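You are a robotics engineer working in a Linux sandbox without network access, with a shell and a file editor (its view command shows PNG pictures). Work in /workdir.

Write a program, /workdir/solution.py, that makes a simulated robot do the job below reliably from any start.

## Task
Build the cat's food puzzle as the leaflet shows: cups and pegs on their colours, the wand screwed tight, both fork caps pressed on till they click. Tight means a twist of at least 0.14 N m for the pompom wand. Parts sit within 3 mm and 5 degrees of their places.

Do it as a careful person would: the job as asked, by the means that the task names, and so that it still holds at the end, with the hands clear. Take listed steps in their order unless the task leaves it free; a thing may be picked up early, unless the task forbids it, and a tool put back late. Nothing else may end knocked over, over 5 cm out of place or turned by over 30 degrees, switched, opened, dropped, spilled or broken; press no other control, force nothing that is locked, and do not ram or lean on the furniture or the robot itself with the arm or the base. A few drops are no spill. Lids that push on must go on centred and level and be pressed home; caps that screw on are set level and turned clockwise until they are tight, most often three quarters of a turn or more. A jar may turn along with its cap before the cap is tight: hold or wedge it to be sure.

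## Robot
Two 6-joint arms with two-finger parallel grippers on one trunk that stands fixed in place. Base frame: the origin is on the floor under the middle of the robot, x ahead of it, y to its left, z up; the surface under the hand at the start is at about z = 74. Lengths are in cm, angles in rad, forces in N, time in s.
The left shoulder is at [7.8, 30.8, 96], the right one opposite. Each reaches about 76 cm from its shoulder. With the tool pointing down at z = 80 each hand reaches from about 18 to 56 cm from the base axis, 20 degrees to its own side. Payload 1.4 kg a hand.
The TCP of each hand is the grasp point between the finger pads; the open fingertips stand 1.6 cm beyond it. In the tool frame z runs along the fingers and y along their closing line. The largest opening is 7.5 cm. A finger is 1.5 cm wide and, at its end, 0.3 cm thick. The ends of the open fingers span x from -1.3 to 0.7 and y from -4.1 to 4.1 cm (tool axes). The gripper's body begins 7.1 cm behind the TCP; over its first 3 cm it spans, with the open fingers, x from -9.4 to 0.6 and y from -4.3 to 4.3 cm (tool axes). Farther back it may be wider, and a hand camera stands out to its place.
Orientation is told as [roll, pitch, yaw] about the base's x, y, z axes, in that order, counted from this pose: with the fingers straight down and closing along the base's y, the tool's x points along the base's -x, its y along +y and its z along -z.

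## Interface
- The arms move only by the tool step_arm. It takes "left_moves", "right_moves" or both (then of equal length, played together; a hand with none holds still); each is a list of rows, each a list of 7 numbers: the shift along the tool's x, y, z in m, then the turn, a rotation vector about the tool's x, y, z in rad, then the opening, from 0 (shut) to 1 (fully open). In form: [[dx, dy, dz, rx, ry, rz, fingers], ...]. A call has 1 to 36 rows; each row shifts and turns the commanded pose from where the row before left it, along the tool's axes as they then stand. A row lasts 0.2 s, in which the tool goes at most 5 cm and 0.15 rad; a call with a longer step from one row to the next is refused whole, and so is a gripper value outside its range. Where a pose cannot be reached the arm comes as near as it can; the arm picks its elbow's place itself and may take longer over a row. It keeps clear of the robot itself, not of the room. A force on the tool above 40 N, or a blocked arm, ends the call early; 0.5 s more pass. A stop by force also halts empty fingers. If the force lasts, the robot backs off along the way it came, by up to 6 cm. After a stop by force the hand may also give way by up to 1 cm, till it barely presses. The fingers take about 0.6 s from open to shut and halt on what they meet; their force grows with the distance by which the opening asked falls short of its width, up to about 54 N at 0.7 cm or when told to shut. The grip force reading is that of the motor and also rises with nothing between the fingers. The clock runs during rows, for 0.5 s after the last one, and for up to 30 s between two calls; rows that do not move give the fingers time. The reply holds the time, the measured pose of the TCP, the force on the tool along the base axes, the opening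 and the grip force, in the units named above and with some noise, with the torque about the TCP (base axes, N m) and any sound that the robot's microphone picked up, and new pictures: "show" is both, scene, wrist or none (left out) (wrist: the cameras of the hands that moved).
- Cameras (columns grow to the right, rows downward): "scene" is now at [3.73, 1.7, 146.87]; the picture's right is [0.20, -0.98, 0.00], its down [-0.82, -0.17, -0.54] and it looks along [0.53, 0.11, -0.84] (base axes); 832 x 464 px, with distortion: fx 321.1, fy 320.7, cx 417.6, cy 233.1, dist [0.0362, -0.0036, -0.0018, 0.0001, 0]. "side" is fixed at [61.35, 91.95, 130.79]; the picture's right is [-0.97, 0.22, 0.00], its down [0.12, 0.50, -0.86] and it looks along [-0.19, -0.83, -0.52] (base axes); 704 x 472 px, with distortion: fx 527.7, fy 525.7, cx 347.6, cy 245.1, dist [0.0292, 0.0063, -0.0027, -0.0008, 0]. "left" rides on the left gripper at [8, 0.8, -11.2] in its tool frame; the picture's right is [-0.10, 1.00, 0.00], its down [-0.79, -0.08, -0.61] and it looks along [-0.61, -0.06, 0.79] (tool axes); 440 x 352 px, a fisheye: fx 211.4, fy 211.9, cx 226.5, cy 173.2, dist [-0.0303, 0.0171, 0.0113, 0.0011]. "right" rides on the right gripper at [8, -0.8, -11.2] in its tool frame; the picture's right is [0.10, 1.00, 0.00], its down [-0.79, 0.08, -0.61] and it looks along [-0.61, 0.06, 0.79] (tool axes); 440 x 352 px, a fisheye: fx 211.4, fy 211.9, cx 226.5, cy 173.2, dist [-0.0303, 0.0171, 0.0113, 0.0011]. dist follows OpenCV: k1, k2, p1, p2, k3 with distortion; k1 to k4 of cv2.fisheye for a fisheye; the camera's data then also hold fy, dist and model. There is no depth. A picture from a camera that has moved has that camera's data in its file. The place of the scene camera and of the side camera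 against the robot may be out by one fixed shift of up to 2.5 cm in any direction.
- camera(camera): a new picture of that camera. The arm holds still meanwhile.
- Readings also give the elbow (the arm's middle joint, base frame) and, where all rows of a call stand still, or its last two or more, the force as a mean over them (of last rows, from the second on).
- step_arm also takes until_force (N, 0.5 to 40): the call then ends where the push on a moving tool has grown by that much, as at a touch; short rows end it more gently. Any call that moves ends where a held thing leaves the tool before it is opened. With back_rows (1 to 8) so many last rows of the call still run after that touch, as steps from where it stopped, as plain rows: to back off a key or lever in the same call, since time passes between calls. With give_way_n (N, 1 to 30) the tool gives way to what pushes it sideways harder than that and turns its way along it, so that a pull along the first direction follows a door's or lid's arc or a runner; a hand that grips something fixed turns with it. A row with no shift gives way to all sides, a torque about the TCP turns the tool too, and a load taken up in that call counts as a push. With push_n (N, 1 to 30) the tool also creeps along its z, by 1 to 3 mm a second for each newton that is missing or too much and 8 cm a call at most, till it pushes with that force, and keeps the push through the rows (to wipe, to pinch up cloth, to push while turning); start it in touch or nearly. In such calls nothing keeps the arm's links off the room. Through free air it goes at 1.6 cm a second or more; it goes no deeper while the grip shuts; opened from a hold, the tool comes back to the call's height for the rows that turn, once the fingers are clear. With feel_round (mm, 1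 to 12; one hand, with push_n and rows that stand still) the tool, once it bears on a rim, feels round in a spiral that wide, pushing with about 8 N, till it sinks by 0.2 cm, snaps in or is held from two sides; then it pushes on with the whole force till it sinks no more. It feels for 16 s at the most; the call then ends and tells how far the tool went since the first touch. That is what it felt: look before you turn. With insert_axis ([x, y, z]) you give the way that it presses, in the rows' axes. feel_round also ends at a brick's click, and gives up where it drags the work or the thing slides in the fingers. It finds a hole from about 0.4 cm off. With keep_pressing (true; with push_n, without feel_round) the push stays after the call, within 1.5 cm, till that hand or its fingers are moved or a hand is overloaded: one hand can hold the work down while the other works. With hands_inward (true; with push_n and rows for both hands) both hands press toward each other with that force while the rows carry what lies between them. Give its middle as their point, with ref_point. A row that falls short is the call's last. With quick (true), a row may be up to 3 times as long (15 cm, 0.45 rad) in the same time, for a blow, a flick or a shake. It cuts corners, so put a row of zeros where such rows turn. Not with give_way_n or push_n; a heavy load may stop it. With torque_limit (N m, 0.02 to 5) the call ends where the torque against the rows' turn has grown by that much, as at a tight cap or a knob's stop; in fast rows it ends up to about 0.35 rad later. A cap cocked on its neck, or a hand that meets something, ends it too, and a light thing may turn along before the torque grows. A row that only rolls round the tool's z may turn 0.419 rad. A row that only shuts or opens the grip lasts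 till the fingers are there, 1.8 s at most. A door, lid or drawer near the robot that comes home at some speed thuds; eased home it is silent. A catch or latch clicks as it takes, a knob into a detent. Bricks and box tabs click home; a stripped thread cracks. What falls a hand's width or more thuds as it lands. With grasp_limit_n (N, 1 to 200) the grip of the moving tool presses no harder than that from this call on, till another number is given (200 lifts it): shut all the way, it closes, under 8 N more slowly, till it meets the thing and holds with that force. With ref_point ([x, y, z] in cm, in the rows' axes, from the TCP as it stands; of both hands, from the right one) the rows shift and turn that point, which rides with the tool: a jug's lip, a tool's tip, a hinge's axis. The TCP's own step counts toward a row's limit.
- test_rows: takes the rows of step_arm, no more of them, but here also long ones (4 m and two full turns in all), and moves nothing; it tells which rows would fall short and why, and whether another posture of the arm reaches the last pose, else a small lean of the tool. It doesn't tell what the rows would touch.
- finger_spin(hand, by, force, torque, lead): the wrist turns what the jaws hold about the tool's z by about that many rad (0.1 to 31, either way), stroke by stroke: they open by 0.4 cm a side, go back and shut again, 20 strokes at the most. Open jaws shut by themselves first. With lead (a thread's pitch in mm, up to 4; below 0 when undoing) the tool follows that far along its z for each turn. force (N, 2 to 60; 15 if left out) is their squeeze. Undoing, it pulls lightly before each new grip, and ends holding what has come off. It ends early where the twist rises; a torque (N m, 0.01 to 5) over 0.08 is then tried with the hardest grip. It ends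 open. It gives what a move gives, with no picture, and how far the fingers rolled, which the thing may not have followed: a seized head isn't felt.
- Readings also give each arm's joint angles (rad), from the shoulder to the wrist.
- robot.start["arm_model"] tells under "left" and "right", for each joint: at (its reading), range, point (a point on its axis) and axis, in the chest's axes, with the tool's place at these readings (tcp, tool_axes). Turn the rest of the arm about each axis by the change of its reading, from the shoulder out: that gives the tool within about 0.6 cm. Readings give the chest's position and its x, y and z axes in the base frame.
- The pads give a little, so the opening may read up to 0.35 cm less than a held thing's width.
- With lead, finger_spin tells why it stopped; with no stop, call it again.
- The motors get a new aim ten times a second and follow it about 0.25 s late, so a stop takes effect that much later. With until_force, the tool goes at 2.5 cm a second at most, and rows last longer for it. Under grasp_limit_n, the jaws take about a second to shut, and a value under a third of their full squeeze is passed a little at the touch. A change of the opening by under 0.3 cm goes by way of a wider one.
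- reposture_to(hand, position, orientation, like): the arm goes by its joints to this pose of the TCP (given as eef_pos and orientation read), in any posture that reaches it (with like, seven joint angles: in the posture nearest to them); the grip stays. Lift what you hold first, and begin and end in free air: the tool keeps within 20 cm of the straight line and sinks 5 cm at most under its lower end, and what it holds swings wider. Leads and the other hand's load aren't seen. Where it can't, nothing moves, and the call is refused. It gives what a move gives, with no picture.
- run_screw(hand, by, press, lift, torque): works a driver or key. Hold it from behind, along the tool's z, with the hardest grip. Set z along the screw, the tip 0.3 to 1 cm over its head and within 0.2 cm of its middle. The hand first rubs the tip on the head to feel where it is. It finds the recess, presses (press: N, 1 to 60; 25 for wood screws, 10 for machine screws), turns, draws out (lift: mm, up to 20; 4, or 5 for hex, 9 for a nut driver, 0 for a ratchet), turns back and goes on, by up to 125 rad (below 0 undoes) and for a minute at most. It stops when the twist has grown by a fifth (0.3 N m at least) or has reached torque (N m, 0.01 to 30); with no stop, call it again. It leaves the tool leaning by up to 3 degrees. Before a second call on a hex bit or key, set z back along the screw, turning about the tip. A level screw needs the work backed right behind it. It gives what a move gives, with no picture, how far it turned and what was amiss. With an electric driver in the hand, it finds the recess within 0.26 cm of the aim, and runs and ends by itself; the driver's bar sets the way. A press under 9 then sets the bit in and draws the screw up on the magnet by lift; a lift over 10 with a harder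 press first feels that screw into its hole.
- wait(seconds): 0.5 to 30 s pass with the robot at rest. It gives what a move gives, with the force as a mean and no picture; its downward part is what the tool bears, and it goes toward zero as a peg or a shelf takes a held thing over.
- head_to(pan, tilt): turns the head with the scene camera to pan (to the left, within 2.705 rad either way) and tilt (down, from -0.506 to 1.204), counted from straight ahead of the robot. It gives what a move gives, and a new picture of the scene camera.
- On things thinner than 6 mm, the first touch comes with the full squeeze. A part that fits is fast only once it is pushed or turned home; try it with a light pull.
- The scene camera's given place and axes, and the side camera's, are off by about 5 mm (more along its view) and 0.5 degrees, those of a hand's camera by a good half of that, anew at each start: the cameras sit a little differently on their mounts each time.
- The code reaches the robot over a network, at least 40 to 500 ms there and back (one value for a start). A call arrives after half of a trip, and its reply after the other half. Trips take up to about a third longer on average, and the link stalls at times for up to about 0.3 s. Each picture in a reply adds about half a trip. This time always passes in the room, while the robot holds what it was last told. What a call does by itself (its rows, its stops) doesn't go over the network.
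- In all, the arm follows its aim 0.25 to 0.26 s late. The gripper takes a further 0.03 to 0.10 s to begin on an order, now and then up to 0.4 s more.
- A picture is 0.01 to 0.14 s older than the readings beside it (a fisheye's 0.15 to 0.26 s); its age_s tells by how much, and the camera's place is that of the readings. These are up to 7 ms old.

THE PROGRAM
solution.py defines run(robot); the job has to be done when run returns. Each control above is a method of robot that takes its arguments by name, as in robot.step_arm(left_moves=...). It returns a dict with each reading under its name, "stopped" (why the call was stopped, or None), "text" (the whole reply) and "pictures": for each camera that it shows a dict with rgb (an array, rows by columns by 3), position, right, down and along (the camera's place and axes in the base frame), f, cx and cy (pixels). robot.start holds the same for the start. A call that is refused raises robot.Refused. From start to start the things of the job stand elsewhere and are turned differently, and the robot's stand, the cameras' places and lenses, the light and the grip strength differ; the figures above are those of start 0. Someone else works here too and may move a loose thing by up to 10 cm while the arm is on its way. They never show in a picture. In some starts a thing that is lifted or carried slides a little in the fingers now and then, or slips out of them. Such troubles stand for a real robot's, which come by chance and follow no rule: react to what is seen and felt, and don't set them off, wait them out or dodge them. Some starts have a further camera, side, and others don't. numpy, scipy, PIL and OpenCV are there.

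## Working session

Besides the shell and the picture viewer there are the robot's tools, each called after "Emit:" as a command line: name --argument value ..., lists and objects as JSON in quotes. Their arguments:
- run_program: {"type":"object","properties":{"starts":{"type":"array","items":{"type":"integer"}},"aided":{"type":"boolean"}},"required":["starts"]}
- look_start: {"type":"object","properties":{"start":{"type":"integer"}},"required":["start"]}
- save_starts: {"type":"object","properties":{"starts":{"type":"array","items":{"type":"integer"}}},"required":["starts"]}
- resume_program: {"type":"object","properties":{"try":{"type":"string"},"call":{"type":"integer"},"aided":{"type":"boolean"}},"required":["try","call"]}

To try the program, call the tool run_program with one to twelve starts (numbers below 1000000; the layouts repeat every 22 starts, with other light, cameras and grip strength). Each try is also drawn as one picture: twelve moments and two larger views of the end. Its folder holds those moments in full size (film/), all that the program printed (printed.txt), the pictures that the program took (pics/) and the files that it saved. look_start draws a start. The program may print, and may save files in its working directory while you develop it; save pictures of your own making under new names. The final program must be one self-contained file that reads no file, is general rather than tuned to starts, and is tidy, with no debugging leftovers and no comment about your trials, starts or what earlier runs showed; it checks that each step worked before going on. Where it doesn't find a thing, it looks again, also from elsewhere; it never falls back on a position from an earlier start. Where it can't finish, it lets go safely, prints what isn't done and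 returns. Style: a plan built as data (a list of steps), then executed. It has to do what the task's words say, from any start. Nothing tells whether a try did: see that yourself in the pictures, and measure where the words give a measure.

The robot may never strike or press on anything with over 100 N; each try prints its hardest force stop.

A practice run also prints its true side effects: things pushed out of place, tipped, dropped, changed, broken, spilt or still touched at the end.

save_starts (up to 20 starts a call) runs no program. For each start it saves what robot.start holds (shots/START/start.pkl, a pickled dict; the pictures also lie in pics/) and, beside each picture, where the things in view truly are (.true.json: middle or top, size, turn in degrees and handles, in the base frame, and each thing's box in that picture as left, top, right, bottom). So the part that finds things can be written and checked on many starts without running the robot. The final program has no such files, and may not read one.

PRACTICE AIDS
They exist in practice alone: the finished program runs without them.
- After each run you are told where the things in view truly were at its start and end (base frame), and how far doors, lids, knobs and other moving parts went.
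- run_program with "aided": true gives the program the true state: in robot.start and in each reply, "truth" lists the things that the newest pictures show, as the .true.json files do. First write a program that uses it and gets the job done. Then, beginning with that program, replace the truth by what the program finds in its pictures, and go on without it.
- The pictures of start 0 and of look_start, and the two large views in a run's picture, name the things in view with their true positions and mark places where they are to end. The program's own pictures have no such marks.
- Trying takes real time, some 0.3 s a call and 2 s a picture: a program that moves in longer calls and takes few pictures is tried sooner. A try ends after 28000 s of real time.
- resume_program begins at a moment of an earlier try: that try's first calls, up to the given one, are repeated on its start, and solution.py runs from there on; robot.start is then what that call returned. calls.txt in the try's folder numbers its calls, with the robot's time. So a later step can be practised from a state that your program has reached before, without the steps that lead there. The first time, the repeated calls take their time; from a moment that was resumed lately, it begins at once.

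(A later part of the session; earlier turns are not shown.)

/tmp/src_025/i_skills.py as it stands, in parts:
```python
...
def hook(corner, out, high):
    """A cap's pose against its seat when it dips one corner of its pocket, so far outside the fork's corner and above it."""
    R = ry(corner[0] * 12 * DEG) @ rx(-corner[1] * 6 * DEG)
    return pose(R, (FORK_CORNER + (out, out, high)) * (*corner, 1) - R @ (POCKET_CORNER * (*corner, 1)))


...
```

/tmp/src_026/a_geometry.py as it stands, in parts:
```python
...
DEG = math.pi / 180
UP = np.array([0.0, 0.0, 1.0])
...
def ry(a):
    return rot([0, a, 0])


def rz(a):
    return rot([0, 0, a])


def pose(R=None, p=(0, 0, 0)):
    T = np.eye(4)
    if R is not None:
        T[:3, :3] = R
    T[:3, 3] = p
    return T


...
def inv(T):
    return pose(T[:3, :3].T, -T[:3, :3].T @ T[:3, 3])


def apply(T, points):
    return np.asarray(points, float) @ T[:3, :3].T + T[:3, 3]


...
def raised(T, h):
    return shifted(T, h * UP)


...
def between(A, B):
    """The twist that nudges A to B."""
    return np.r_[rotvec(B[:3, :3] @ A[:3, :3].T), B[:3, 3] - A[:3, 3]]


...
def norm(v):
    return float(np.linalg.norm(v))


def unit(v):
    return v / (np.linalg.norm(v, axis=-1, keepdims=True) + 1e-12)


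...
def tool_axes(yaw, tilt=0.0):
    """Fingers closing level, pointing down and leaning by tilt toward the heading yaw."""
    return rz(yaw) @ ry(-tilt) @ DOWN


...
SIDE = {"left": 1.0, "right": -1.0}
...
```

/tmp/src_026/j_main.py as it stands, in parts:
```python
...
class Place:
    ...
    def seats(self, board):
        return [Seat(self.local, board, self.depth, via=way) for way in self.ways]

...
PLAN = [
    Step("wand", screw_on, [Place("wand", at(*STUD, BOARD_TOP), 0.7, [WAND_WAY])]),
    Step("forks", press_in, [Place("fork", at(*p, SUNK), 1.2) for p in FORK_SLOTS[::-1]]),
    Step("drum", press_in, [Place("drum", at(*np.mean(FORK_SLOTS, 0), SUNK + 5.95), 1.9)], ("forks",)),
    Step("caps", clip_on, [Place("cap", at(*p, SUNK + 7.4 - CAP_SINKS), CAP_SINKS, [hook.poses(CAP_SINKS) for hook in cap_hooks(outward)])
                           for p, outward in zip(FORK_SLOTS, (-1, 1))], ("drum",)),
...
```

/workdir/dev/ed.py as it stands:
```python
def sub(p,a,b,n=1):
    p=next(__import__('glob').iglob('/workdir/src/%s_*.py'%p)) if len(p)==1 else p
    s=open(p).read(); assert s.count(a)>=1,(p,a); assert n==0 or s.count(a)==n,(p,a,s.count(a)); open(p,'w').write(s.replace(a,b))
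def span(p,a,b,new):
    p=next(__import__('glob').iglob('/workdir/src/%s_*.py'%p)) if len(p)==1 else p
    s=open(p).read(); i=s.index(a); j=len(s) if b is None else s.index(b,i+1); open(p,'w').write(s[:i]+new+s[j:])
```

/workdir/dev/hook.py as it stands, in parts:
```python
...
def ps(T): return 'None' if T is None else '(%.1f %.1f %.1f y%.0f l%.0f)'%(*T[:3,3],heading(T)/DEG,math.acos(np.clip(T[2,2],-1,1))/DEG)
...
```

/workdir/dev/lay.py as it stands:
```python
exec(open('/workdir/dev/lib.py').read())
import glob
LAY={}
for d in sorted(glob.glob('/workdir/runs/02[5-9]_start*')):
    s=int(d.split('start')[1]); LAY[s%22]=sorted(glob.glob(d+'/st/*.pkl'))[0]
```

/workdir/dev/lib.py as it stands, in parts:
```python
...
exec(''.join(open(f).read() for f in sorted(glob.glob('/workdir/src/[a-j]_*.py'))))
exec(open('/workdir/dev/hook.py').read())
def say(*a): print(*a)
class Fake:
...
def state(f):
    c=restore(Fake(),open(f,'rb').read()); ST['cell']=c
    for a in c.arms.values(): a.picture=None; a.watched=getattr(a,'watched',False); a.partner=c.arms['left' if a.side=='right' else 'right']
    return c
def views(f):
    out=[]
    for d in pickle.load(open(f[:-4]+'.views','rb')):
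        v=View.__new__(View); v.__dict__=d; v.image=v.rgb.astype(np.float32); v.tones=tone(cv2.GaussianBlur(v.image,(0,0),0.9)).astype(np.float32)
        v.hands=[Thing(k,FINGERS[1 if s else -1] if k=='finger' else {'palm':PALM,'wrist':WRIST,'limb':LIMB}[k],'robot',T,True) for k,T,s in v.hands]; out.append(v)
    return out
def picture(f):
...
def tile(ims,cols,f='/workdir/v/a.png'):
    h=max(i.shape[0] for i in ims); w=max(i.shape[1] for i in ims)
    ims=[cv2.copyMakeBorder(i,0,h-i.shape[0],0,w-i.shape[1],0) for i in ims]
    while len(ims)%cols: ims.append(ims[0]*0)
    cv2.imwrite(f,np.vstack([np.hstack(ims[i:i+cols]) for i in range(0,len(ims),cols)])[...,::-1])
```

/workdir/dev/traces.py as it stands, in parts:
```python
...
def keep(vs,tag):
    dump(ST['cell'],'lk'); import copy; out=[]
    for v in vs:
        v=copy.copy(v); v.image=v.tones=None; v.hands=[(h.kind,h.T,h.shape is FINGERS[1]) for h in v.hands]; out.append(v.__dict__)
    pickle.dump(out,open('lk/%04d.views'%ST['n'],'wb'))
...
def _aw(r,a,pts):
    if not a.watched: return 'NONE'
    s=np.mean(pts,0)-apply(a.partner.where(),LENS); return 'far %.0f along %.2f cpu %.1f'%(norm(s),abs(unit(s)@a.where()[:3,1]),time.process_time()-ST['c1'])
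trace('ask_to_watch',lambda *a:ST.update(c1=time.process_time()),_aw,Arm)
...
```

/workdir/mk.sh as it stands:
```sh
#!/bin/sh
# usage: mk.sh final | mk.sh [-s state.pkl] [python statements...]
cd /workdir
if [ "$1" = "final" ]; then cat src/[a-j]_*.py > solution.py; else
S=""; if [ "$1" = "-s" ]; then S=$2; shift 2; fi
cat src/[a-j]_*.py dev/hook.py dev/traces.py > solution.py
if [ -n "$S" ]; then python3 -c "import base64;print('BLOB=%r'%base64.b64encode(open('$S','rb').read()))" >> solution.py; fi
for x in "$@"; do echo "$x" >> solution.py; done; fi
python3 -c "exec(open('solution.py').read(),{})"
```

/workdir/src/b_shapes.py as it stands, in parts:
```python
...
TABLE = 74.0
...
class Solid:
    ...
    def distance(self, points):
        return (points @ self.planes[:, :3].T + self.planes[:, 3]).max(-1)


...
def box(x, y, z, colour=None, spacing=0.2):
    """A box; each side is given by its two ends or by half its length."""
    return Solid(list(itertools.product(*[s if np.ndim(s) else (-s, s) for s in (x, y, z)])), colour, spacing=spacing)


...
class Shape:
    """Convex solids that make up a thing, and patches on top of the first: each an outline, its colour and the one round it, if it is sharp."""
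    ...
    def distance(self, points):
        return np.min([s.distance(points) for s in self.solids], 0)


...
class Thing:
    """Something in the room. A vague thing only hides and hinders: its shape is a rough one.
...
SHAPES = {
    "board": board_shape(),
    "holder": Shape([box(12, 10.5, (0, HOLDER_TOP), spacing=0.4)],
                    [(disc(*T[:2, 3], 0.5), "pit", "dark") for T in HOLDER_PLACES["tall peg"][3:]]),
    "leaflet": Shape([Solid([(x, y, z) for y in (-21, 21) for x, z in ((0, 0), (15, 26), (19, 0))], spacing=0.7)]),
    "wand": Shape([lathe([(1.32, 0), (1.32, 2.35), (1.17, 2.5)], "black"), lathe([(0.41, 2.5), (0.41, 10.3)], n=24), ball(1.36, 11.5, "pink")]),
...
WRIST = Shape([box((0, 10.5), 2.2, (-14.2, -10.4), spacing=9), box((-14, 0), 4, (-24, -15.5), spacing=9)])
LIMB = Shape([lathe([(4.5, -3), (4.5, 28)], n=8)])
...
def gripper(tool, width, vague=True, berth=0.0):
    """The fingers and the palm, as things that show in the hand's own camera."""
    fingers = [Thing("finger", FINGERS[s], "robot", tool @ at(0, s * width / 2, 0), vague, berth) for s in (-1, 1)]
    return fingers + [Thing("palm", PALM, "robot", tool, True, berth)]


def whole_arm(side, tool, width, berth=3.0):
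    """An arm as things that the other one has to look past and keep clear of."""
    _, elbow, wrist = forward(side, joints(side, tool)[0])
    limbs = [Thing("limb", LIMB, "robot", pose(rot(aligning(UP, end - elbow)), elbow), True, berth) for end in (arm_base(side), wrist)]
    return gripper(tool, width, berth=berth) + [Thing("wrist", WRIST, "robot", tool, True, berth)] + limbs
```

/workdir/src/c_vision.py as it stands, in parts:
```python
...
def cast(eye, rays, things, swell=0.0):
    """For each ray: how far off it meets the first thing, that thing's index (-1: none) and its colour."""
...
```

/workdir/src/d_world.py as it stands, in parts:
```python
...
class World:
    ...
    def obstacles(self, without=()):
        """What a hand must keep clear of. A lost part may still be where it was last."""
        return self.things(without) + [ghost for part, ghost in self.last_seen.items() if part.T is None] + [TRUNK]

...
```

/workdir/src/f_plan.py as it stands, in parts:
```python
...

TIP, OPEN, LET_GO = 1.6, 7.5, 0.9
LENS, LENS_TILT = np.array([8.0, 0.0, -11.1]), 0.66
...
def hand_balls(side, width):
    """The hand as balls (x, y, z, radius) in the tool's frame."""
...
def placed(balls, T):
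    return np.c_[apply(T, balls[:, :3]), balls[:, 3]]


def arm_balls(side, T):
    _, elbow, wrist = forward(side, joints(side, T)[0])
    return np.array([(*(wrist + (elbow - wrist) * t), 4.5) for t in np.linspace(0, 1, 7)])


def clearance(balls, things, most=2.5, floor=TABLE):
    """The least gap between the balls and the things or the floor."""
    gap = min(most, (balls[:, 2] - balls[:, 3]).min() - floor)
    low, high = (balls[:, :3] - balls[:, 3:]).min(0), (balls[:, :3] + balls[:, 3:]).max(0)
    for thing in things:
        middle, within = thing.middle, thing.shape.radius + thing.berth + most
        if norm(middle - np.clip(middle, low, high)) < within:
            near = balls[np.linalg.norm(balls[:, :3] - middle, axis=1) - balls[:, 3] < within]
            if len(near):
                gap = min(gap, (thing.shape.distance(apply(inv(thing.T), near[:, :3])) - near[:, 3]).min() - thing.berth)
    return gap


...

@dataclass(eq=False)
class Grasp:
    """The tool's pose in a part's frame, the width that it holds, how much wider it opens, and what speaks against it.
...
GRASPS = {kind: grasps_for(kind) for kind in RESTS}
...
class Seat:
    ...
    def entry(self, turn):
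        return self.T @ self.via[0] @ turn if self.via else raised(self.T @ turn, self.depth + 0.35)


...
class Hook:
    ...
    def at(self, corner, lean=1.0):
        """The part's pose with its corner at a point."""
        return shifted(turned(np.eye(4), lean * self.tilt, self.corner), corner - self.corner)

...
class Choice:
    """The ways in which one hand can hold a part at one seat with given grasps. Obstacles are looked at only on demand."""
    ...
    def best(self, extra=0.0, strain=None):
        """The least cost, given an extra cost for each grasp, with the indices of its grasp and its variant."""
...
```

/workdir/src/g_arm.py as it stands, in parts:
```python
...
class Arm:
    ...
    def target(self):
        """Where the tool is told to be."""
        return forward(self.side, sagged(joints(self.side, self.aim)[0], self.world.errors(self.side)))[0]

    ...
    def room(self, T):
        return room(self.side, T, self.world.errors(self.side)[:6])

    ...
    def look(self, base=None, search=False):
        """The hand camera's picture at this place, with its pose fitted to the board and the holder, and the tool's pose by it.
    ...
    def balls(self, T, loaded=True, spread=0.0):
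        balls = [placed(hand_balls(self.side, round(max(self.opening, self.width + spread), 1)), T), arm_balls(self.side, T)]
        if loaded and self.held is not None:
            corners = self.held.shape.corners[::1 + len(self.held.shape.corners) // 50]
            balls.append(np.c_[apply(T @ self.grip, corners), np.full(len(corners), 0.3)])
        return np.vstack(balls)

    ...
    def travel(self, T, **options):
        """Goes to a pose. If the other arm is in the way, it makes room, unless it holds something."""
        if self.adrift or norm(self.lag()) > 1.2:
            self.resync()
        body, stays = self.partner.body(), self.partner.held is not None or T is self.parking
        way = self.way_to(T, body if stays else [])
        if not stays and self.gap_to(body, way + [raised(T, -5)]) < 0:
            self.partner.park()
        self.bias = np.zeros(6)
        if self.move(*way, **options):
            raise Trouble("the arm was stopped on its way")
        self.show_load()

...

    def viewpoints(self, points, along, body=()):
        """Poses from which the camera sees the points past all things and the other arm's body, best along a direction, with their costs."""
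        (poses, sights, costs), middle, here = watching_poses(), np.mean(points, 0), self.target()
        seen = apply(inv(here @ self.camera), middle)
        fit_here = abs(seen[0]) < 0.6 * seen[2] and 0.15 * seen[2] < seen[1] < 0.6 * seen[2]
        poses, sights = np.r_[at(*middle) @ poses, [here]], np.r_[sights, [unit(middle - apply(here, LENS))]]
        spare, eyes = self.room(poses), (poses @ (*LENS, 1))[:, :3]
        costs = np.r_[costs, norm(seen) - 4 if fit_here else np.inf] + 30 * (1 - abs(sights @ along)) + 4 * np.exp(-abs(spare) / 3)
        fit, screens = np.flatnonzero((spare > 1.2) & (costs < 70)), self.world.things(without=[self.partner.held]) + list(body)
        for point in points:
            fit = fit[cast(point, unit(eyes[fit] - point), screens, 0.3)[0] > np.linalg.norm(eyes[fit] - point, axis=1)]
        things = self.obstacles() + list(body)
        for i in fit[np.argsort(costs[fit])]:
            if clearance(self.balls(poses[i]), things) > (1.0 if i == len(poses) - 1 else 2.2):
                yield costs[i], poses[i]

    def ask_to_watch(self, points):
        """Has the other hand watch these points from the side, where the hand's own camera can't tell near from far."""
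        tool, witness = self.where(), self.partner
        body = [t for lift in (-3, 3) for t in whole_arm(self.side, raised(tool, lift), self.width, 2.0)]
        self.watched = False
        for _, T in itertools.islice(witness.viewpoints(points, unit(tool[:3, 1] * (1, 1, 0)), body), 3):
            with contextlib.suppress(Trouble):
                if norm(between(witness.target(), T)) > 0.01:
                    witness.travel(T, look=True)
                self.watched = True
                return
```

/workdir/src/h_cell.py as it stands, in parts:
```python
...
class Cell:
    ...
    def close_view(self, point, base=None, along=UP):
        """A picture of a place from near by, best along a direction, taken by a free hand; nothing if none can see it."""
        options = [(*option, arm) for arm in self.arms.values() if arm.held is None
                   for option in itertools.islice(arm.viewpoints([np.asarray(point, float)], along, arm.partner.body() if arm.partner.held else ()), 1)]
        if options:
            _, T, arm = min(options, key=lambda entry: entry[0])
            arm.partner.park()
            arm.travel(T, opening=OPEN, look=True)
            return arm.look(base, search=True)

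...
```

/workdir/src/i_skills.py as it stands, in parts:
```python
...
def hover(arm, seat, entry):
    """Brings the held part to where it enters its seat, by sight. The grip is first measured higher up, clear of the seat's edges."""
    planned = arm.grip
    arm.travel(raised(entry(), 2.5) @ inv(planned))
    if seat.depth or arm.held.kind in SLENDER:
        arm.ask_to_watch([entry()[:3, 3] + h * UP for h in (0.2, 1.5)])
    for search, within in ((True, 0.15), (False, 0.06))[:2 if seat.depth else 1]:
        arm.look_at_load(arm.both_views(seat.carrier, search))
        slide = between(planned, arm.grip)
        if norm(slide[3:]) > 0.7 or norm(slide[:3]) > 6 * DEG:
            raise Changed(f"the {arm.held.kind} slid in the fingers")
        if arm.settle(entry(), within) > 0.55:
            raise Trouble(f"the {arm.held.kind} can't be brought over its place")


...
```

```bash
cd /workdir && cat > /tmp/e3.py <<'EOF'
exec(open('dev/ed.py').read())
span('b','PALM = ','WRIST = ','''KNUCKLES = {s: Shape([box((-9.4, 0.7), (0, 3 * s), (-7.1, -4.3), spacing=9)]) for s in (-1, 1)}
PALM = Shape([box((-9.4, 0.7), 4.5, (-9.5, -7), spacing=9), box((-7.3, -1.5), 2.9, (-20, -9), spacing=9)])
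''')
span('b','    fingers = [Thing("finger"','def whole_arm','''    jaws = [Thing("finger", shapes[s], "robot", tool @ at(0, s * width / 2, 0), vague or shapes is KNUCKLES, berth)
            for shapes in (FINGERS, KNUCKLES) for s in (-1, 1)]
    return jaws + [Thing("palm", PALM, "robot", tool, True, berth)]


''')
sub('b','def whole_arm(side, tool, width, berth=3.0):','def whole_arm(side, tool, width, berth=1.5):')
sub('b','elbow), True, berth) for end','elbow), True, 2 * berth) for end')
span('f','def clearance(','@dataclass(eq=False)\nclass Grasp','''def gaps(balls, things, most=2.5, floor=TABLE):
    """Each ball's least gap to the things or the floor."""
    least = np.minimum(most, balls[:, 2] - balls[:, 3] - floor)
    low, high = (balls[:, :3] - balls[:, 3:]).min(0), (balls[:, :3] + balls[:, 3:]).max(0)
    for thing in things:
        middle, within = thing.middle, thing.shape.radius + thing.berth + most
        if norm(middle - np.clip(middle, low, high)) < within:
            near = np.flatnonzero(np.linalg.norm(balls[:, :3] - middle, axis=1) - balls[:, 3] < within)
            if len(near):
                gap = thing.shape.distance(apply(inv(thing.T), balls[near, :3])) - balls[near, 3] - thing.berth
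                least[near] = np.minimum(least[near], gap)
    return least


def clearance(balls, things, most=2.5, floor=TABLE):
    return gaps(balls, things, most, floor).min()


def in_sight(points):
    """Whether points, given in the tool's frame, show well in the hand's camera, beside the fingers when these are nearly shut."""
    rays = unit(points - LENS)
    across, down, ahead = (rays @ ry(-LENS_TILT))[:, [1, 0, 2]].T
    return (abs(across) < 0.9 * ahead) & (abs(down) < 0.65 * ahead) & ((down > 0.2 * ahead) | (abs(across) > 0.42 * ahead - 0.5 * down))


@functools.cache
def watching_poses():
    """Poses of the tool from which its camera has the origin in sight, from all round."""
    poses = []
    for slope, far, aside, tilt, roll in np.random.default_rng(0).uniform((0.4, 14, -1.1, -0.2, -0.5), (1.25, 30, 1.1, 1.3, 0.5), (1100, 5)):
        R = tool_axes(aside, tilt) @ rz(roll)
        T = pose(R, -far * ry(slope)[:, 0] - R @ LENS)
        if in_sight(inv(T)[None, :3, 3])[0]:
            poses.append(T)
    return np.array([at(0, 0, 0, bearing * DEG) @ T for bearing in range(0, 360, 20) for T in poses])


''')
span('g','    def viewpoints(',None,'''    def viewpoints(self, points, along, body=()):
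        """Poses from which the camera sees the points past all things and the other arm's body, best along a direction, with their costs."""
        middle, here = np.mean(points, 0), self.target()
        poses = at(*middle) @ watching_poses()
        if self.opening == WATCHING and in_sight(apply(inv(here), [middle]))[0]:
            poses = np.r_[[here], poses]
        poses = poses[self.room(poses) > 1.2]
        hand, things = hand_balls(self.side, WATCHING), self.obstacles() + list(body)
        few = np.r_[hand[::40], hand[-12::2]]
        rough = np.dstack([few[:, :3] @ poses[:, :3, :3].transpose(0, 2, 1) + poses[:, None, :3, 3], np.tile(few[:, 3], (len(poses), 1))])
        poses = poses[gaps(rough.reshape(-1, 4), things).reshape(len(poses), -1).min(1) > 1.5] if len(poses) else poses
        eyes, screens = (poses @ (*LENS, 1))[:, :3], self.world.things(without=[self.partner.held]) + list(body)
        hidden = np.mean([cast(p, unit(eyes - p), screens, 0.2)[0] < np.linalg.norm(eyes - p, axis=1) for p in points], 0)
        stays = np.linalg.norm(poses - here, axis=(1, 2)) < 1e-6
        costs = np.linalg.norm(eyes - middle, axis=1) + 30 * (1 - abs(unit(eyes - middle) @ along)) + 25 * hidden - 5 * stays
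        costs += 4 * np.exp(-self.room(poses) / 3)
        for i in np.argsort(costs):
            if hidden[i] < 0.7 and clearance(np.r_[placed(hand, poses[i]), arm_balls(self.side, poses[i])], things) > 1.5:
                yield costs[i], poses[i]

    def ask_to_watch(self, T):
        """Has the other hand watch the held part at a pose from the side: the hand's own camera can't tell near from far."""
        tool, witness, corners = T @ inv(self.grip), self.partner, self.held.shape.corners
        points = apply(T, corners[np.random.default_rng(0).permutation(len(corners))[:10]])
        self.watched = False
        body = [t for lift in (0, 3.5) for t in whole_arm(self.side, raised(tool, lift), self.width + LET_GO)]
        for _, place in itertools.islice(witness.viewpoints(points, unit(tool[:3, 1] * (1, 1, 0)), body), 3):
            with contextlib.suppress(Trouble):
                if norm(between(witness.target(), place)) > 0.01:
                    witness.travel(place, opening=WATCHING, look=True)
                self.watched = True
                return


''')
sub('f','TIP, OPEN, LET_GO = 1.6, 7.5, 0.9','TIP, OPEN, LET_GO, WATCHING = 1.6, 7.5, 0.9, 1.0')
sub('i','arm.ask_to_watch([entry()[:3, 3] + h * UP for h in (0.2, 1.5)])','arm.ask_to_watch(entry())')
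sub('h','arm.travel(T, opening=OPEN, look=True)\n            return arm.look(base','arm.travel(T, opening=WATCHING, look=True)\n            return arm.look(base')
sub('g','''        body, stays = self.partner.body()''','''        if options.get("opening") == WATCHING:
            self.opening = WATCHING
        body, stays = self.partner.body()''')
sub('g','''        if options.get("opening") == WATCHING:
            self.opening = WATCHING
''','')
sub('/workdir/dev/traces.py','s=np.mean(pts,0)-','s=pts[:3,3]-')
sub('/workdir/dev/traces.py',"v.hands=[(h.kind,h.T,h.shape is FINGERS[1]) for h in v.hands]","v.hands=[(h.T,[i for i,s in enumerate(ROBOT) if s is h.shape][0]) for h in v.hands]")
sub('/workdir/dev/hook.py',"def say(*a):","ROBOT=[*FINGERS.values(),*KNUCKLES.values(),PALM,WRIST,LIMB]\ndef say(*a):")
span('/workdir/dev/lib.py',"        v.hands=[Thing(k,","    return out","        v.hands=[Thing('robot',ROBOT[i],'robot',T,True) for T,i in v.hands]; out.append(v)\n")
EOF
python3 /tmp/e3.py; ./mk.sh
cat > /tmp/t.py <<'EOF'
exec(open('/workdir/dev/lay.py').read())
import time
print(watching_poses().shape)
for L in (1,17,21):
    fs=sorted(glob.glob(os.path.dirname(LAY[L])+'/*.pkl')); c=state(fs[1]); w=c.world; out=[]; t0=time.time(); n=0
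    for step in PLAN:
        for pl in step.places[::2]:
            seat=pl.seats(w.board)[0]; gs=GRASPS[pl.kind]
            ch=[Choice(w,s,pl.kind,seat,gs,w.obstacles()) for s in SIDE]; r=[k.best([g.cost for g in gs]) for k in ch]
            for k,(cost,g,s) in zip(ch,r):
                if cost>5: continue
                tool=raised(k.tools[g,s],seat.depth+.35); a=c.arms[k.side]; n+=1
                body=[t for lift in (0,3.5) for t in whole_arm(a.side,raised(tool,lift),gs[g].width+.9)]
                cs=SHAPES[pl.kind].corners; pts=apply(tool@inv(gs[g].G),cs[np.random.default_rng(0).permutation(len(cs))[:10]]); al=unit(tool[:3,1]*(1,1,0))
                v=next(a.partner.viewpoints(pts,al,body),None)
                if v is None: out.append('%s/%s NONE'%(pl.kind[:5],k.side[0]))
                else: s_=np.mean(pts,0)-apply(v[1],LENS); out.append('%s %.0f/%.2f/%.0f'%(pl.kind[:2],norm(s_),abs(unit(s_)@al),v[0]))
    print(L,ps(w.board.T),'%.2fs'%((time.time()-t0)/n),' '.join(out))
EOF
python3 /tmp/t.py
```

```text
Traceback (most recent call last):
  File "/tmp/t.py", line 1, in <module>
    exec(open('/workdir/dev/lay.py').read())
    ~~~~^^^^^^^^^^^^^^^^^^^^^^^^^^^^^^^^^^^^
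  File "<string>", line 5, in <module>
IndexError: list index out of range
```

```bash
cd /workdir && cat > dev/lay.py <<'EOF'
exec(open('/workdir/dev/lib.py').read())
import glob
LAY={}
for d in sorted(glob.glob('/workdir/runs/0[2-9][0-9]_start*')):
    s=int(d.split('start')[1]); f=sorted(glob.glob(d+'/st/*.pkl'))
    if len(f)>2 and int(d.split('/')[-1][:3])>=25 and int(f[0][-8:-4])<90: LAY[s%22]=f[0]
EOF
python3 /tmp/t.py
```

```text
(6138, 4, 4)
1 (52.1 0.2 74.0 y-83 l0) 0.46s wa 23/0.82/36 wa 25/0.90/36 fo 27/0.89/46 fo 25/0.92/45 drum/l NONE dr 29/0.35/51 ca 27/0.89/34 ca 27/0.90/37 sh 25/0.91/40 sh 25/0.84/42 ta 25/0.92/40 ta 25/0.92/40 ta 25/0.92/40 ta 25/0.90/42 fe 25/0.87/34 fe 25/0.92/35 fe 22/0.86/37 fe 25/0.91/35 cu 25/0.91/43 cu 25/0.88/36 cu 25/0.66/38 cu 25/0.55/43 li 24/0.87/40 li 24/0.82/39 li 25/0.91/40 li 24/0.75/36
17 (42.5 10.5 74.0 y-176 l0) 0.87s fo 25/0.75/37 fo 24/0.82/42 dr 25/0.89/28 dr 25/0.92/28 ca 25/0.75/42 ca 27/0.87/45 sh 26/0.89/42 sh 25/0.52/52 ta 24/0.89/40 ta 25/0.73/40 ta 25/0.91/41 ta 28/0.72/41 fe 22/0.82/38 fe 29/0.67/53 fe 28/0.83/44 fe 29/0.67/52 cu 25/0.92/40 cu 18/0.85/31 cu 25/0.75/42 cu 24/0.90/40 li 25/0.92/40 li 15/0.88/34 li 24/0.89/42 li 25/0.92/40
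21 (56.9 2.0 74.0 y-86 l0) 0.33s wa 25/0.83/37 wa 25/0.89/36 fo 27/0.87/46 fo 27/0.90/45 dr 28/0.52/59 dr 17/0.64/32 ca 27/0.87/35 sh 25/0.92/40 sh 25/0.83/43 ta 25/0.92/40 ta 25/0.92/42 ta 25/0.92/33 ta 25/0.75/46 fe 25/0.88/34 fe 25/0.92/36 fe 25/0.88/39 fe 25/0.91/36 cup/l NONE cu 24/0.87/35 cu 25/0.91/40 cu 25/0.82/39 li 24/0.89/40 li 24/0.81/40 li 25/0.91/40 li 25/0.89/39
```

```bash
cd /workdir && ./mk.sh 'CAP=1500'
```

```text
(no output)
```

Emit:
run_program --starts '[1,17,21]'

```text
start 1: the program ran to its end; ended at 843 s after 366 calls; force stops 0; side effects: none; picture: runs/028_start1/film.png
truly, at the start (base frame, cm): puzzle board middle [55.0, 1.3, 75.6], turned -88.0 degrees; treat cup middle [47.7, 56.0, 75.5], turned -102.0 degrees; cup lid middle [32.6, 8.6, 75.5], turned -160.0 degrees; treat cup middle [53.0, 36.3, 75.5], turned -86.0 degrees; cup lid middle [56.0, 27.9, 75.5], turned -158.0 degrees; treat cup middle [29.1, 22.0, 75.5], turned -94.0 degrees; cup lid middle [36.5, 48.4, 75.5], turned 107.0 degrees; wavy fence middle [52.5, -21.3, 76.6], turned -108.0 degrees; wavy fence middle [51.2, -25.1, 76.6], turned -108.0 degrees; wavy fence middle [50.0, -28.9, 76.6], turned -108.0 degrees; tall peg middle [64.1, -27.5, 77.9], turned -108.0 degrees; tall peg middle [60.5, -23.9, 77.9], turned -108.0 degrees; tall peg middle [57.7, -32.7, 77.9], turned -108.0 degrees; short peg middle [36.4, -31.8, 76.2], turned -116.0 degrees; short peg middle [31.1, -11.6, 76.2], turned 171.0 degrees; drum fork middle [48.5, -33.7, 78.1], turned -108.0 degrees
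truly, at the end (base frame, cm): puzzle board middle [54.9, 1.3, 75.6], turned -88.0 degrees; treat cup middle [47.7, 56.0, 75.5], turned -102.0 degrees; cup lid middle [32.6, 8.6, 75.5], turned -160.0 degrees; treat cup middle [53.0, 36.3, 75.5], turned -86.0 degrees; cup lid middle [56.0, 27.9, 75.5], turned -158.0 degrees; treat cup middle [29.1, 22.0, 75.5], turned -94.0 degrees; cup lid middle [36.5, 48.4, 75.5], turned 107.0 degrees; wavy fence middle [52.5, -21.3, 76.6], turned -108.0 degrees; wavy fence middle [51.2, -25.1, 76.6], turned -108.0 degrees; wavy fence middle [50.0, -28.9, 76.6], turned -108.0 degrees; tall peg middle [64.1, -27.5, 77.9], turned -108.0 degrees; tall peg middle [60.5, -23.9, 77.9], turned -108.0 degrees; tall peg middle [57.7, -32.7, 77.9], turned -108.0 degrees; short peg middle [36.4, -31.8, 76.2], turned -116.0 degrees; short peg middle [31.1, -11.6, 76.2], turned 171.0 degrees; drum fork middle [59.9, 4.0, 78.9], turned 91.0 degrees
way
trouble: the arm was stopped on its way
trouble: the arm was stopped on its way
trouble: the arm was stopped on its way
trouble: the arm was stopped on its way
trouble: the arm was stopped on its way
trouble: the arm was stopped on its way
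trouble: the arm was stopped on its way
trouble: the arm was stopped on its way
trouble: the arm was stopped on its way
trouble: the arm was stopped on its way
trouble: the arm was stopped on its way
trouble: the arm was stopped on its way
trouble: the arm was stopped on its way
trouble: the arm was stopped on its way
trouble: the arm was stopped on its way
trouble: the arm was stopped on its way
trouble: the arm was stopped on its way
trouble: the arm was stopped on its way
trouble: the arm was stopped on its way
trouble: the arm was stopped on its way
trouble: the arm was stopped on its way
trouble: the arm was stopped on its way
trouble: the arm was stopped on its way
trouble: the arm was stopped on its way
trouble: the arm was stopped on its way
trouble: the arm was stopped on its way
trouble: the arm was stopped on its way
trouble: the arm was stopped on its way
trouble: the arm was stopped on its way
trouble: the arm was stopped on its way
trouble: the arm was stopped on its way
trouble: the arm was stopped on its way
trouble: the arm was stopped on its way
trouble: the arm was stopped on its way
trouble: the arm was stopped on its way
trouble: the arm was stopped on its way
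trouble: the arm was stopped on its way
trouble: the arm was stopped on its way
trouble: the arm was stopped on its way
trouble: the arm was stopped on its way
trouble: the arm was stopped on its way
trouble: the arm was stopped on its way
trouble: the arm was stopped on its way
trouble: the arm was stopped on its way
trouble: the arm was stopped on its way
trouble: the arm was stopped on its way
trouble: the arm was stopped on its way
trouble: the arm was stopped on its way
trouble: the arm was stopped on its way
trouble: the arm was stopped on its way
trouble: the arm was stopped on its way
trouble: the arm was stopped on its way
trouble: the arm was stopped on its way
trouble: the arm was stopped on its way
trouble: the arm was stopped on its way
trouble: the arm was stopped on its way
trouble: the arm was stopped on its way
trouble: the arm was stopped on its way
trouble: the arm was stopped on its way
trouble: the arm was stopped on its way
giving up: the arm was stopped on its way
not done: forks, drum, caps, pegs, fences, cups, lids

start 17: the program ran to its end; ended at 1258 s after 533 calls; force stops 0; side effects: none; picture: runs/028_start17/film.png
truly, at the start (base frame, cm): puzzle board middle [42.7, 10.6, 75.6], turned -175.0 degrees; treat cup middle [35.2, 26.7, 75.5], turned -99.0 degrees; cup lid middle [60.6, 29.4, 75.5], turned -75.0 degrees; treat cup middle [41.8, 51.1, 75.5], turned 141.0 degrees; cup lid middle [53.7, 37.0, 75.5], turned 157.0 degrees; treat cup middle [41.9, 26.9, 75.5], turned -67.0 degrees; cup lid middle [51.6, 48.3, 75.5], turned 96.0 degrees; wavy fence middle [36.5, -14.2, 76.6], turned -93.0 degrees; wavy fence middle [36.3, -18.2, 76.6], turned -93.0 degrees; wavy fence middle [36.1, -22.2, 76.6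], turned -93.0 degrees; tall peg middle [49.4, -17.2, 77.9], turned -93.0 degrees; tall peg middle [45.0, -14.7, 77.9], turned -93.0 degrees; tall peg middle [44.5, -23.9, 77.9], turned -93.0 degrees; short peg middle [78.7, -11.4, 76.2], turned 117.0 degrees; short peg middle [41.8, -7.2, 76.2], turned -117.0 degrees; drum fork middle [35.8, -27.2, 78.1], turned -93.0 degrees
truly, at the end (base frame, cm): puzzle board middle [42.7, 10.6, 75.6], turned -175.0 degrees; treat cup middle [35.2, 26.7, 75.5], turned -99.0 degrees; cup lid middle [60.6, 29.4, 75.5], turned -75.0 degrees; treat cup middle [41.8, 51.1, 75.5], turned 141.0 degrees; cup lid middle [53.7, 37.0, 75.5], turned 157.0 degrees; treat cup middle [41.9, 26.9, 75.5], turned -67.0 degrees; cup lid middle [51.6, 48.3, 75.5], turned 96.0 degrees; wavy fence middle [35.7, 14.8, 77.4], turned -175.0 degrees; wavy fence middle [28.6, 14.2, 77.4], turned 5.0 degrees; wavy fence middle [32.2, 14.6, 77.4], turned 4.0 degrees; tall peg middle [29.8, 1.5, 78.7], turned -34.0 degrees; tall peg middle [34.2, 1.8, 78.7], turned -115.0 degrees; tall peg middle [38.6, 2.2, 78.7], turned -87.0 degrees; short peg middle [78.7, -11.4, 76.2], turned 117.0 degrees; short peg middle [36.0, 6.5, 77.5], turned -15.0 degrees; drum fork middle [45.8, 5.8, 78.9], turned 5.0 degrees
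trouble: no way to get at a part for the pegs
trouble: no way to get at a part for the pegs
trouble: no way to get at a part for the pegs
trouble: the arm was stopped on its way
trouble: the arm was stopped on its way
trouble: the arm was stopped on its way
trouble: the arm was stopped on its way
trouble: the arm was stopped on its way
trouble: the arm was stopped on its way
trouble: the arm was stopped on its way
trouble: the arm was stopped on its way
trouble: the arm was stopped on its way
trouble: the arm was stopped on its way
trouble: the arm was stopped on its way
trouble: the arm was stopped on its way
trouble: the arm was stopped on its way
trouble: the arm was stopped on its way
trouble: the arm was stopped on its way
trouble: the arm was stopped on its way
giving up: the arm was stopped on its way
not done: pegs, cups, lids

start 21: the program ran to its end; ended at 1727 s after 329 calls; force stops 4, the hardest at 58 N; side effects: cb peg3 on the floor; picture: runs/028_start21/film.png
truly, at the start (base frame, cm): puzzle board middle [56.6, 0.9, 75.6], turned -87.0 degrees; treat cup middle [35.3, 10.6, 75.5], turned -135.0 degrees; cup lid middle [30.4, 32.5, 75.5], turned 67.0 degrees; treat cup middle [56.3, 33.4, 75.5], turned -143.0 degrees; cup lid middle [44.7, 30.3, 75.5], turned -27.0 degrees; treat cup middle [47.0, 22.4, 75.5], turned 164.0 degrees; cup lid middle [61.4, 48.8, 75.5], turned -176.0 degrees; wavy fence middle [47.5, -20.5, 76.6], turned -90.0 degrees; wavy fence middle [47.5, -24.5, 76.6], turned -90.0 degrees; wavy fence middle [47.5, -28.5, 76.6], turned -90.0 degrees; tall peg middle [60.5, -22.8, 77.9], turned -90.0 degrees; tall peg middle [56.0, -20.5, 77.9], turned -90.0 degrees; tall peg middle [56.0, -29.7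, 77.9], turned -90.0 degrees; short peg middle [36.5, -39.2, 76.2], turned 20.0 degrees; short peg middle [66.7, -27.3, 76.2], turned 40.0 degrees; drum fork middle [47.5, -33.5, 78.1], turned -90.0 degrees
truly, at the end (base frame, cm): puzzle board middle [56.6, 0.9, 75.6], turned -87.0 degrees; treat cup middle [35.3, 10.6, 75.5], turned -135.0 degrees; cup lid middle [30.4, 32.5, 75.5], turned 67.0 degrees; treat cup middle [56.3, 33.4, 75.5], turned -143.0 degrees; cup lid middle [44.7, 30.3, 75.5], turned -27.0 degrees; treat cup middle [47.0, 22.4, 75.5], turned 164.0 degrees; cup lid middle [61.4, 48.8, 75.5], turned -176.0 degrees; wavy fence middle [28.6, -36.0, 76.6], turned -105.0 degrees; wavy fence middle [27.4, -40.2, 76.6], turned -105.0 degrees; wavy fence middle [26.3, -43.9, 76.6], turned -105.0 degrees; tall peg middle [38.2, -43.0, 76.6], turned -59.0 degrees; tall peg middle [37.7, -37.7, 78.0], turned -90.0 degrees; tall peg middle [31.2, -48.5, 76.6], turned -50.0 degrees; short peg middle [12.4, -43.1, 0.8], turned 92.0 degrees; short peg middle [66.7, -27.3, 76.2], turned 40.0 degrees; drum fork middle [25.0, -49.2, 78.1], turned -105.0 degrees
trouble: the wand is not where it was
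trouble: no way to get at a part for the wand
trouble: the arm was stopped on its way
trouble: no way to get at a part for the wand
trouble: the arm was stopped on its way
trouble: no way to get at a part for the wand
trouble: the fork is not where it was
trouble: the arm was stopped on its way
trouble: the fork is not where it was
trouble: the arm was stopped on its way
trouble: the fork is not where it was
trouble: the fork is not where it was
trouble: no way to get at a part for the forks
trouble: no way to get at a part for the forks
~~~~^^^^^^^^^^^^^^^^^
  File "solution.py", line 2318, in g
    try: r=f(*a,**k)
           ~^^^^^^^^
  File "solution.py", line 1341, in move
    self.note(self.robot.step_arm(**{self.side + "_moves": rows[i:i + 36]}, show="wrist" if look and last else "none", **options))
              ~~~~~~~~~~~~~~~~~~~^^^^^^^^^^^^^^^^^^^^^^^^^^^^^^^^^^^^^^^^^^^^^^^^^^^^^^^^^^^^^^^^^^^^^^^^^^^^^^^^^^^^^^^^^^^^^^^^
  File "solution.py", line 2268, in call
    if time.time()-ST['wall']>CAP: raise TimeoutError('wall cap')
                                   ^^^^^^^^^^^^^^^^^^^^^^^^^^^^^^
TimeoutError: wall cap
```

```bash
cd /workdir; for s in 1 17 21; do echo == $s; grep -E '!!!!|END|Error|========' runs/028_start$s/say.txt | cut -c1-130 | sed -E 's/ +/ /g'; done
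```

```text
== 1
 77 214s carry_out ======== wand
 192 473s carry_out ======== forks
 263 655s recover !!!! Trouble: the arm was stopped on its way
 266 659s recover !!!! Trouble: the arm was stopped on its way
 269 662s recover !!!! Trouble: the arm was stopped on its way
 272 666s recover !!!! Trouble: the arm was stopped on its way
 275 669s recover !!!! Trouble: the arm was stopped on its way
 278 672s recover !!!! Trouble: the arm was stopped on its way
 281 676s recover !!!! Trouble: the arm was stopped on its way
 284 679s recover !!!! Trouble: the arm was stopped on its way
 286 681s carry_out ======== pegs
 287 687s recover !!!! Trouble: the arm was stopped on its way
 290 694s recover !!!! Trouble: the arm was stopped on its way
 293 700s recover !!!! Trouble: the arm was stopped on its way
 296 708s recover !!!! Trouble: the arm was stopped on its way
 299 716s recover !!!! Trouble: the arm was stopped on its way
 302 724s recover !!!! Trouble: the arm was stopped on its way
 305 733s recover !!!! Trouble: the arm was stopped on its way
 308 742s recover !!!! Trouble: the arm was stopped on its way
 310 744s carry_out ======== fences
 311 747s recover !!!! Trouble: the arm was stopped on its way
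 314 751s recover !!!! Trouble: the arm was stopped on its way
 317 755s recover !!!! Trouble: the arm was stopped on its way
 320 760s recover !!!! Trouble: the arm was stopped on its way
 323 764s recover !!!! Trouble: the arm was stopped on its way
 326 768s recover !!!! Trouble: the arm was stopped on its way
 329 774s recover !!!! Trouble: the arm was stopped on its way
 332 779s recover !!!! Trouble: the arm was stopped on its way
 334 781s carry_out ======== cups
 335 787s recover !!!! Trouble: the arm was stopped on its way
 338 795s recover !!!! Trouble: the arm was stopped on its way
 341 803s recover !!!! Trouble: the arm was stopped on its way
 344 810s recover !!!! Trouble: the arm was stopped on its way
 347 818s recover !!!! Trouble: the arm was stopped on its way
 350 826s recover !!!! Trouble: the arm was stopped on its way
 353 832s recover !!!! Trouble: the arm was stopped on its way
 356 840s recover !!!! Trouble: the arm was stopped on its way
 359 843s END cpu 235 wall 955
== 17
 20 100s carry_out ======== wand
 102 326s carry_out ======== forks
 163 442s carry_out ======== drum
 199 511s carry_out ======== caps
 262 646s carry_out ======== pegs
 399 917s recover !!!! Trouble: no way to get at a part for the pegs
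 403 936s recover !!!! Trouble: no way to get at a part for the pegs
 404 941s recover !!!! Trouble: no way to get at a part for the pegs
 405 946s carry_out ======== fences
 500 1143s carry_out ======== cups
 501 1155s recover !!!! Trouble: the arm was stopped on its way
 505 1171s recover !!!! Trouble: the arm was stopped on its way
 508 1184s recover !!!! Trouble: the arm was stopped on its way
 510 1196s recover !!!! Trouble: the arm was stopped on its way
 512 1209s recover !!!! Trouble: the arm was stopped on its way
 514 1223s recover !!!! Trouble: the arm was stopped on its way
 516 1236s recover !!!! Trouble: the arm was stopped on its way
 518 1250s recover !!!! Trouble: the arm was stopped on its way
 520 1258s END cpu 324 wall 1478
== 21
 82 219s carry_out ======== wand
 84 234s recover !!!! Trouble: the wand is not where it was
 112 396s recover !!!! Trouble: no way to get at a part for the wand
 131 511s recover !!!! Trouble: no way to get at a part for the wand
 151 630s recover !!!! Trouble: no way to get at a part for the wand
 174 765s carry_out ======== forks
 175 773s recover !!!! Trouble: the fork is not where it was
 184 832s recover !!!! Trouble: the fork is not where it was
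 193 874s recover !!!! Trouble: the fork is not where it was
 219 1039s recover !!!! Trouble: the fork is not where it was
 270 1350s recover !!!! Trouble: no way to get at a part for the forks
 324 1684s recover !!!! Trouble: no way to get at a part for the forks
 if time.time()-ST['wall']>CAP: raise TimeoutError('wall cap')
TimeoutError: wall cap
 329 1727s END cpu 389 wall 1500
```

```bash
cd /workdir && W=260 ./lg 28 1 252 266 ; echo; W=260 ./lg 28 17 497 505; echo; W=230 ./lg 28 21 18 84 'find_on|look |^ *[a-z]+ ' | head -40
```

```text
 252 ~ step_arm left hand out of reach approached as far as the arm can: row 27 (row 27: the arm would meet the other arm; short by 1.6 cm and 0.0 rad)
 254 ~ step_arm left hand out of reach approached as far as the arm can: row 1 (row 1: the arm would meet the other arm; short by 0.6 cm and 0.017 rad)
 254 = ask_to_watch NONE
 255 = look r good 255 bias [-0.1 -0.0 0.1]d [0.0 -0.1 -0.3]mm
 255 = look_at_load 55/63 moved [0.2 -0.3 -0.1]d [0.9 0.7 -0.6]mm
 256 = hover miss [-0.0 -0.4 0.2]d [0.8 0.6 1.2]mm
 257 bear [-0.0 0.1 -0.1]d [1.4 -0.2 0.2]mm lag [-0.72 0.11 -2.99] F [-0.4 -1.0 0.5] Tq [0.02 -0.01 0.01] w 3.5 58.7 
 258 bear [-0.0 0.2 -0.1]d [1.5 0.2 -0.4]mm lag [-0.16 -0.25 -6.89] F [2.5 0.9 8.9] Tq [0.05 0.02 -0.03] w 3.5 58.7 
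 258 let_go 
 261 ~ step_arm right hand out of reach approached as far as the arm can: row 4 (row 4: the arm would meet the other arm; short by 1.1 cm and 0.0 rad)
 261 = look r good 229 bias [-0.0 0.0 -0.1]d [0.3 -0.5 -0.5]mm
 261 = still_there True 0.93 off [-0.1 0.3 -0.4]d [1.0 -0.0 -2.4]mm
 261 = next_carry fork fork at (36.1 -2.9 74.0 y-150 l0) left g5 t30 w1.0 -> board(-13.6 5.0 1.2 y0 l0) (0s cpu; total cpu 122 wall 702)
 261 pick fork
 263 ~ step_arm right hand out of reach approached as far as the arm can: row 1 (row 1: the arm would meet the other arm; short by 2.0 cm and 0.0 rad)
 263 recover !!!! Trouble: the arm was stopped on its way
 264 ~ step_arm right hand out of reach approached as far as the arm can: row 1 (row 1: the arm would meet the other arm; short by 1.0 cm and 0.0 rad)
 265 ~ step_arm right hand out of reach approached as far as the arm can: row 1 (row 1: the arm would meet the other arm; short by 1.9 cm and 0.0 rad)
 265 = next_carry fork fork at (36.1 -2.9 74.0 y-150 l0) left g6 t37 w1.0 -> board(-13.6 5.0 1.2 y0 l0) (0s cpu; total cpu 123 wall 706)
 265 pick fork
 266 ~ step_arm right hand out of reach approached as far as the arm can: row 1 (row 1: the arm would meet the other arm; short by 2.1 cm and 0.0 rad)
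 266 recover !!!! Trouble: the arm was stopped on its way

 500 = look l good 200 bias [0.1 -0.1 -0.0]d [0.2 -0.1 0.3]mm
 500 = look r good 207 bias [-0.1 -0.0 -0.1]d [0.6 -0.3 -0.7]mm
 500 = still_there True 0.59 off [-0.7 0.2 0.6]d [-0.2 -0.5 -2.0]mm
 500 carry_out ======== cups
 500 = next_carry red cup at (34.7 26.4 74.0 y-2 l0) left g2 t0 w4.1 -> board(-12.2 -6.6 1.2 y0 l0) (7s cpu; total cpu 234 wall 1323)
 500 pick cup
 501 ~ step_arm right hand out of reach approached as far as the arm can: row 4 (row 4: the arm would meet the other arm; short by 0.7 cm and 0.017 rad)
 501 recover !!!! Trouble: the arm was stopped on its way
 503 ~ step_arm right hand out of reach approached as far as the arm can: row 1 (row 1: the arm would meet the other arm; short by 1.8 cm and 0.052 rad)
 503 = next_carry red cup at (34.7 26.4 74.0 y-2 l0) left g4 t20 w4.1 -> board(-12.2 -6.6 1.2 y0 l0) (7s cpu; total cpu 247 wall 1344)
 503 pick cup
 505 ~ step_arm right hand out of reach approached as far as the arm can: row 1 (row 1: the arm would meet the other arm; short by 0.9 cm and 0.017 rad)
 505 recover !!!! Trouble: the arm was stopped on its way

 19 search short peg
 19 = search (37.7 -38.2 74.0 y-1 l0)
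 19 search short peg
 19 = search (67.6 -25.7 74.0 y4 l0)
 19 = find_missing 
 19 = best_drag left [0.0 0.0 6.0]d [-44.8 10.7 0.0]mm
 24 = reach_down miss [-0.2 -0.2 -0.1]d [-0.1 -0.6 -1.1]mm
 25 mv lag [1.11 0.42 0.27] F [0.7 -0.1 0.0] Tq [-0.07 -0.09 0.12] w 1.73 54.8 
 40 = drag_board miss [0.0 0.0 -5.9]d [44.3 -11.3 0.0]mm
 40 = best_drag left [0.0 0.0 6.0]d [-44.8 10.7 0.0]mm
 45 = reach_down miss [-0.1 0.2 0.1]d [-0.4 0.7 0.9]mm
 46 mv lag [1.34 0.57 -1.95] F [-2.7 2.0 0.3] Tq [-0.12 -0.33 -0.02] w 1.72 55.3 
 61 = drag_board miss [0.0 0.0 -6.1]d [43.8 -12.6 0.0]mm
 61 = best_drag left [0.0 0.0 6.0]d [-44.8 10.7 0.0]mm
 66 = reach_down miss [-0.1 -0.1 0.2]d [0.6 0.5 0.8]mm
 67 mv lag [1.52 0.25 -2.5 ] F [1.8 -0.6 2.1] Tq [0.03 0.18 -0.04] w 1.74 54.9 
 82 = drag_board miss [0.0 0.0 -6.0]d [44.7 -11.5 0.0]mm
 82 carry_out ======== wand
 82 = next_carry fork wand at (27.7 73.3 74.4 y-178 l0) left g5 t44 w2.7 -> board(1.6 0.2 2.4 y0 l0) (0s cpu; total cpu 56 wall 219)
 82 pick wand
 84 recover !!!! Trouble: the wand is not where it was
```

```bash
cd /workdir && W=200 ./lg 28 21 0 19 'find_on' | head -32; sed -n '/find_missing/,+4p' runs/028_start21/say.txt | head -5; echo; W=200 ./lg 28 21 20 41; W=200 ./lg 26 21 15 60 | grep -E 'drag|mv '
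```

```text
 5 = find_base board 0.77 (58.0 0.6 74.0 y-87 l0)
 5 = find_base holder 0.67 (36.5 76.6 74.0 y-179 l0)
 6 = look l good 474 bias [-0.0 0.0 0.0]d [0.0 0.0 0.0]mm
 7 = look l good 324 bias [0.0 0.0 0.1]d [0.2 0.4 -0.1]mm
 8 = look l good 504 bias [0.0 0.0 -0.2]d [-0.4 -0.7 -0.3]mm
 9 = look l good 518 bias [0.1 0.1 0.1]d [-0.1 0.6 -0.8]mm
 10 = look l good 257 bias [-0.1 -0.0 0.0]d [0.1 -0.1 0.2]mm
 13 = look r good 540 bias [-0.0 -0.0 0.0]d [-0.0 0.0 -0.0]mm
 14 = look r good 296 bias [0.0 -0.0 -0.0]d [0.1 -0.2 0.1]mm
 15 = look r good 549 bias [-0.0 -0.0 0.0]d [0.1 -0.2 -0.3]mm
 16 = look r good 464 bias [-0.0 0.0 -0.1]d [0.2 -0.3 -0.6]mm
 17 = look r good 230 bias [0.0 -0.0 0.1]d [0.1 0.5 0.1]mm
 19 search short peg
 19 = search (37.7 -38.2 74.0 y-1 l0)
 19 search short peg
 19 = search (67.6 -25.7 74.0 y4 l0)
 19 = find_missing 
 19 = best_drag left [0.0 0.0 6.0]d [-44.8 10.7 0.0]mm
  19   96s  = find_missing 
      board wood (57.1 2.3 74.0 y-86 l0) 
      holder dark (34.4 78.0 74.0 y-178 l0) 
      leaflet paper (73.2 1.8 74.0 y3 l0) 
      wand fork (27.6 73.4 74.4 y-178 l0) holder

 20 = look l good 427 bias [0.1 0.0 0.2]d [0.7 1.3 -0.6]mm
 24 = reach_down miss [-0.2 -0.2 -0.1]d [-0.1 -0.6 -1.1]mm
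 25 mv lag [1.11 0.42 0.27] F [0.7 -0.1 0.0] Tq [-0.07 -0.09 0.12] w 1.73 54.8 
 40 = look l good 562 bias [0.1 -0.0 -0.0]d [-0.1 0.2 0.0]mm
 40 = drag_board miss [0.0 0.0 -5.9]d [44.3 -11.3 0.0]mm
 40 = best_drag left [0.0 0.0 6.0]d [-44.8 10.7 0.0]mm
 41 = look l good 407 bias [0.1 -0.0 -0.0]d [0.1 0.0 -0.1]mm
 23 = best_drag left [0.0 0.0 6.0]d [-44.8 10.7 0.0]mm
 27 mv lag [1.72 0.91 -1.32] F [-1.0 1.0 1.3] Tq [-0.13 -0.13 0.05] w 1.75 54.9 
 43 = drag_board miss [0.0 0.0 -6.1]d [45.4 -11.9 0.0]mm
 43 = best_drag left [0.0 0.0 6.0]d [-44.8 10.8 0.0]mm
 53 mv lag [1.41 0.33 0.63] F [-0.2 1.6 0.6] Tq [-0.09 -0.27 0.06] w 1.75 55.1 
```

```bash
cd /workdir && sed -n '24,41p' runs/028_start21/calls.txt | cut -c1-260; ls runs/028_start21/o | head -5
```

```text
24 120.8 s step_arm
25 121.9 s step_arm
26 123.7 s step_arm
27 124.8 s step_arm
28 125.6 s step_arm
29 126.5 s step_arm
30 127.5 s step_arm
31 128.4 s step_arm
32 129.3 s step_arm
33 130.2 s step_arm
34 131.0 s step_arm
35 131.9 s step_arm
36 132.8 s step_arm
37 135.4 s step_arm
38 136.7 s step_arm
39 138.4 s step_arm
40 142.5 s step_arm
41 153.2 s step_arm
0019_head.jpg
0112_head.jpg
0174_head.jpg
0218_head.jpg
0270_head.jpg
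```

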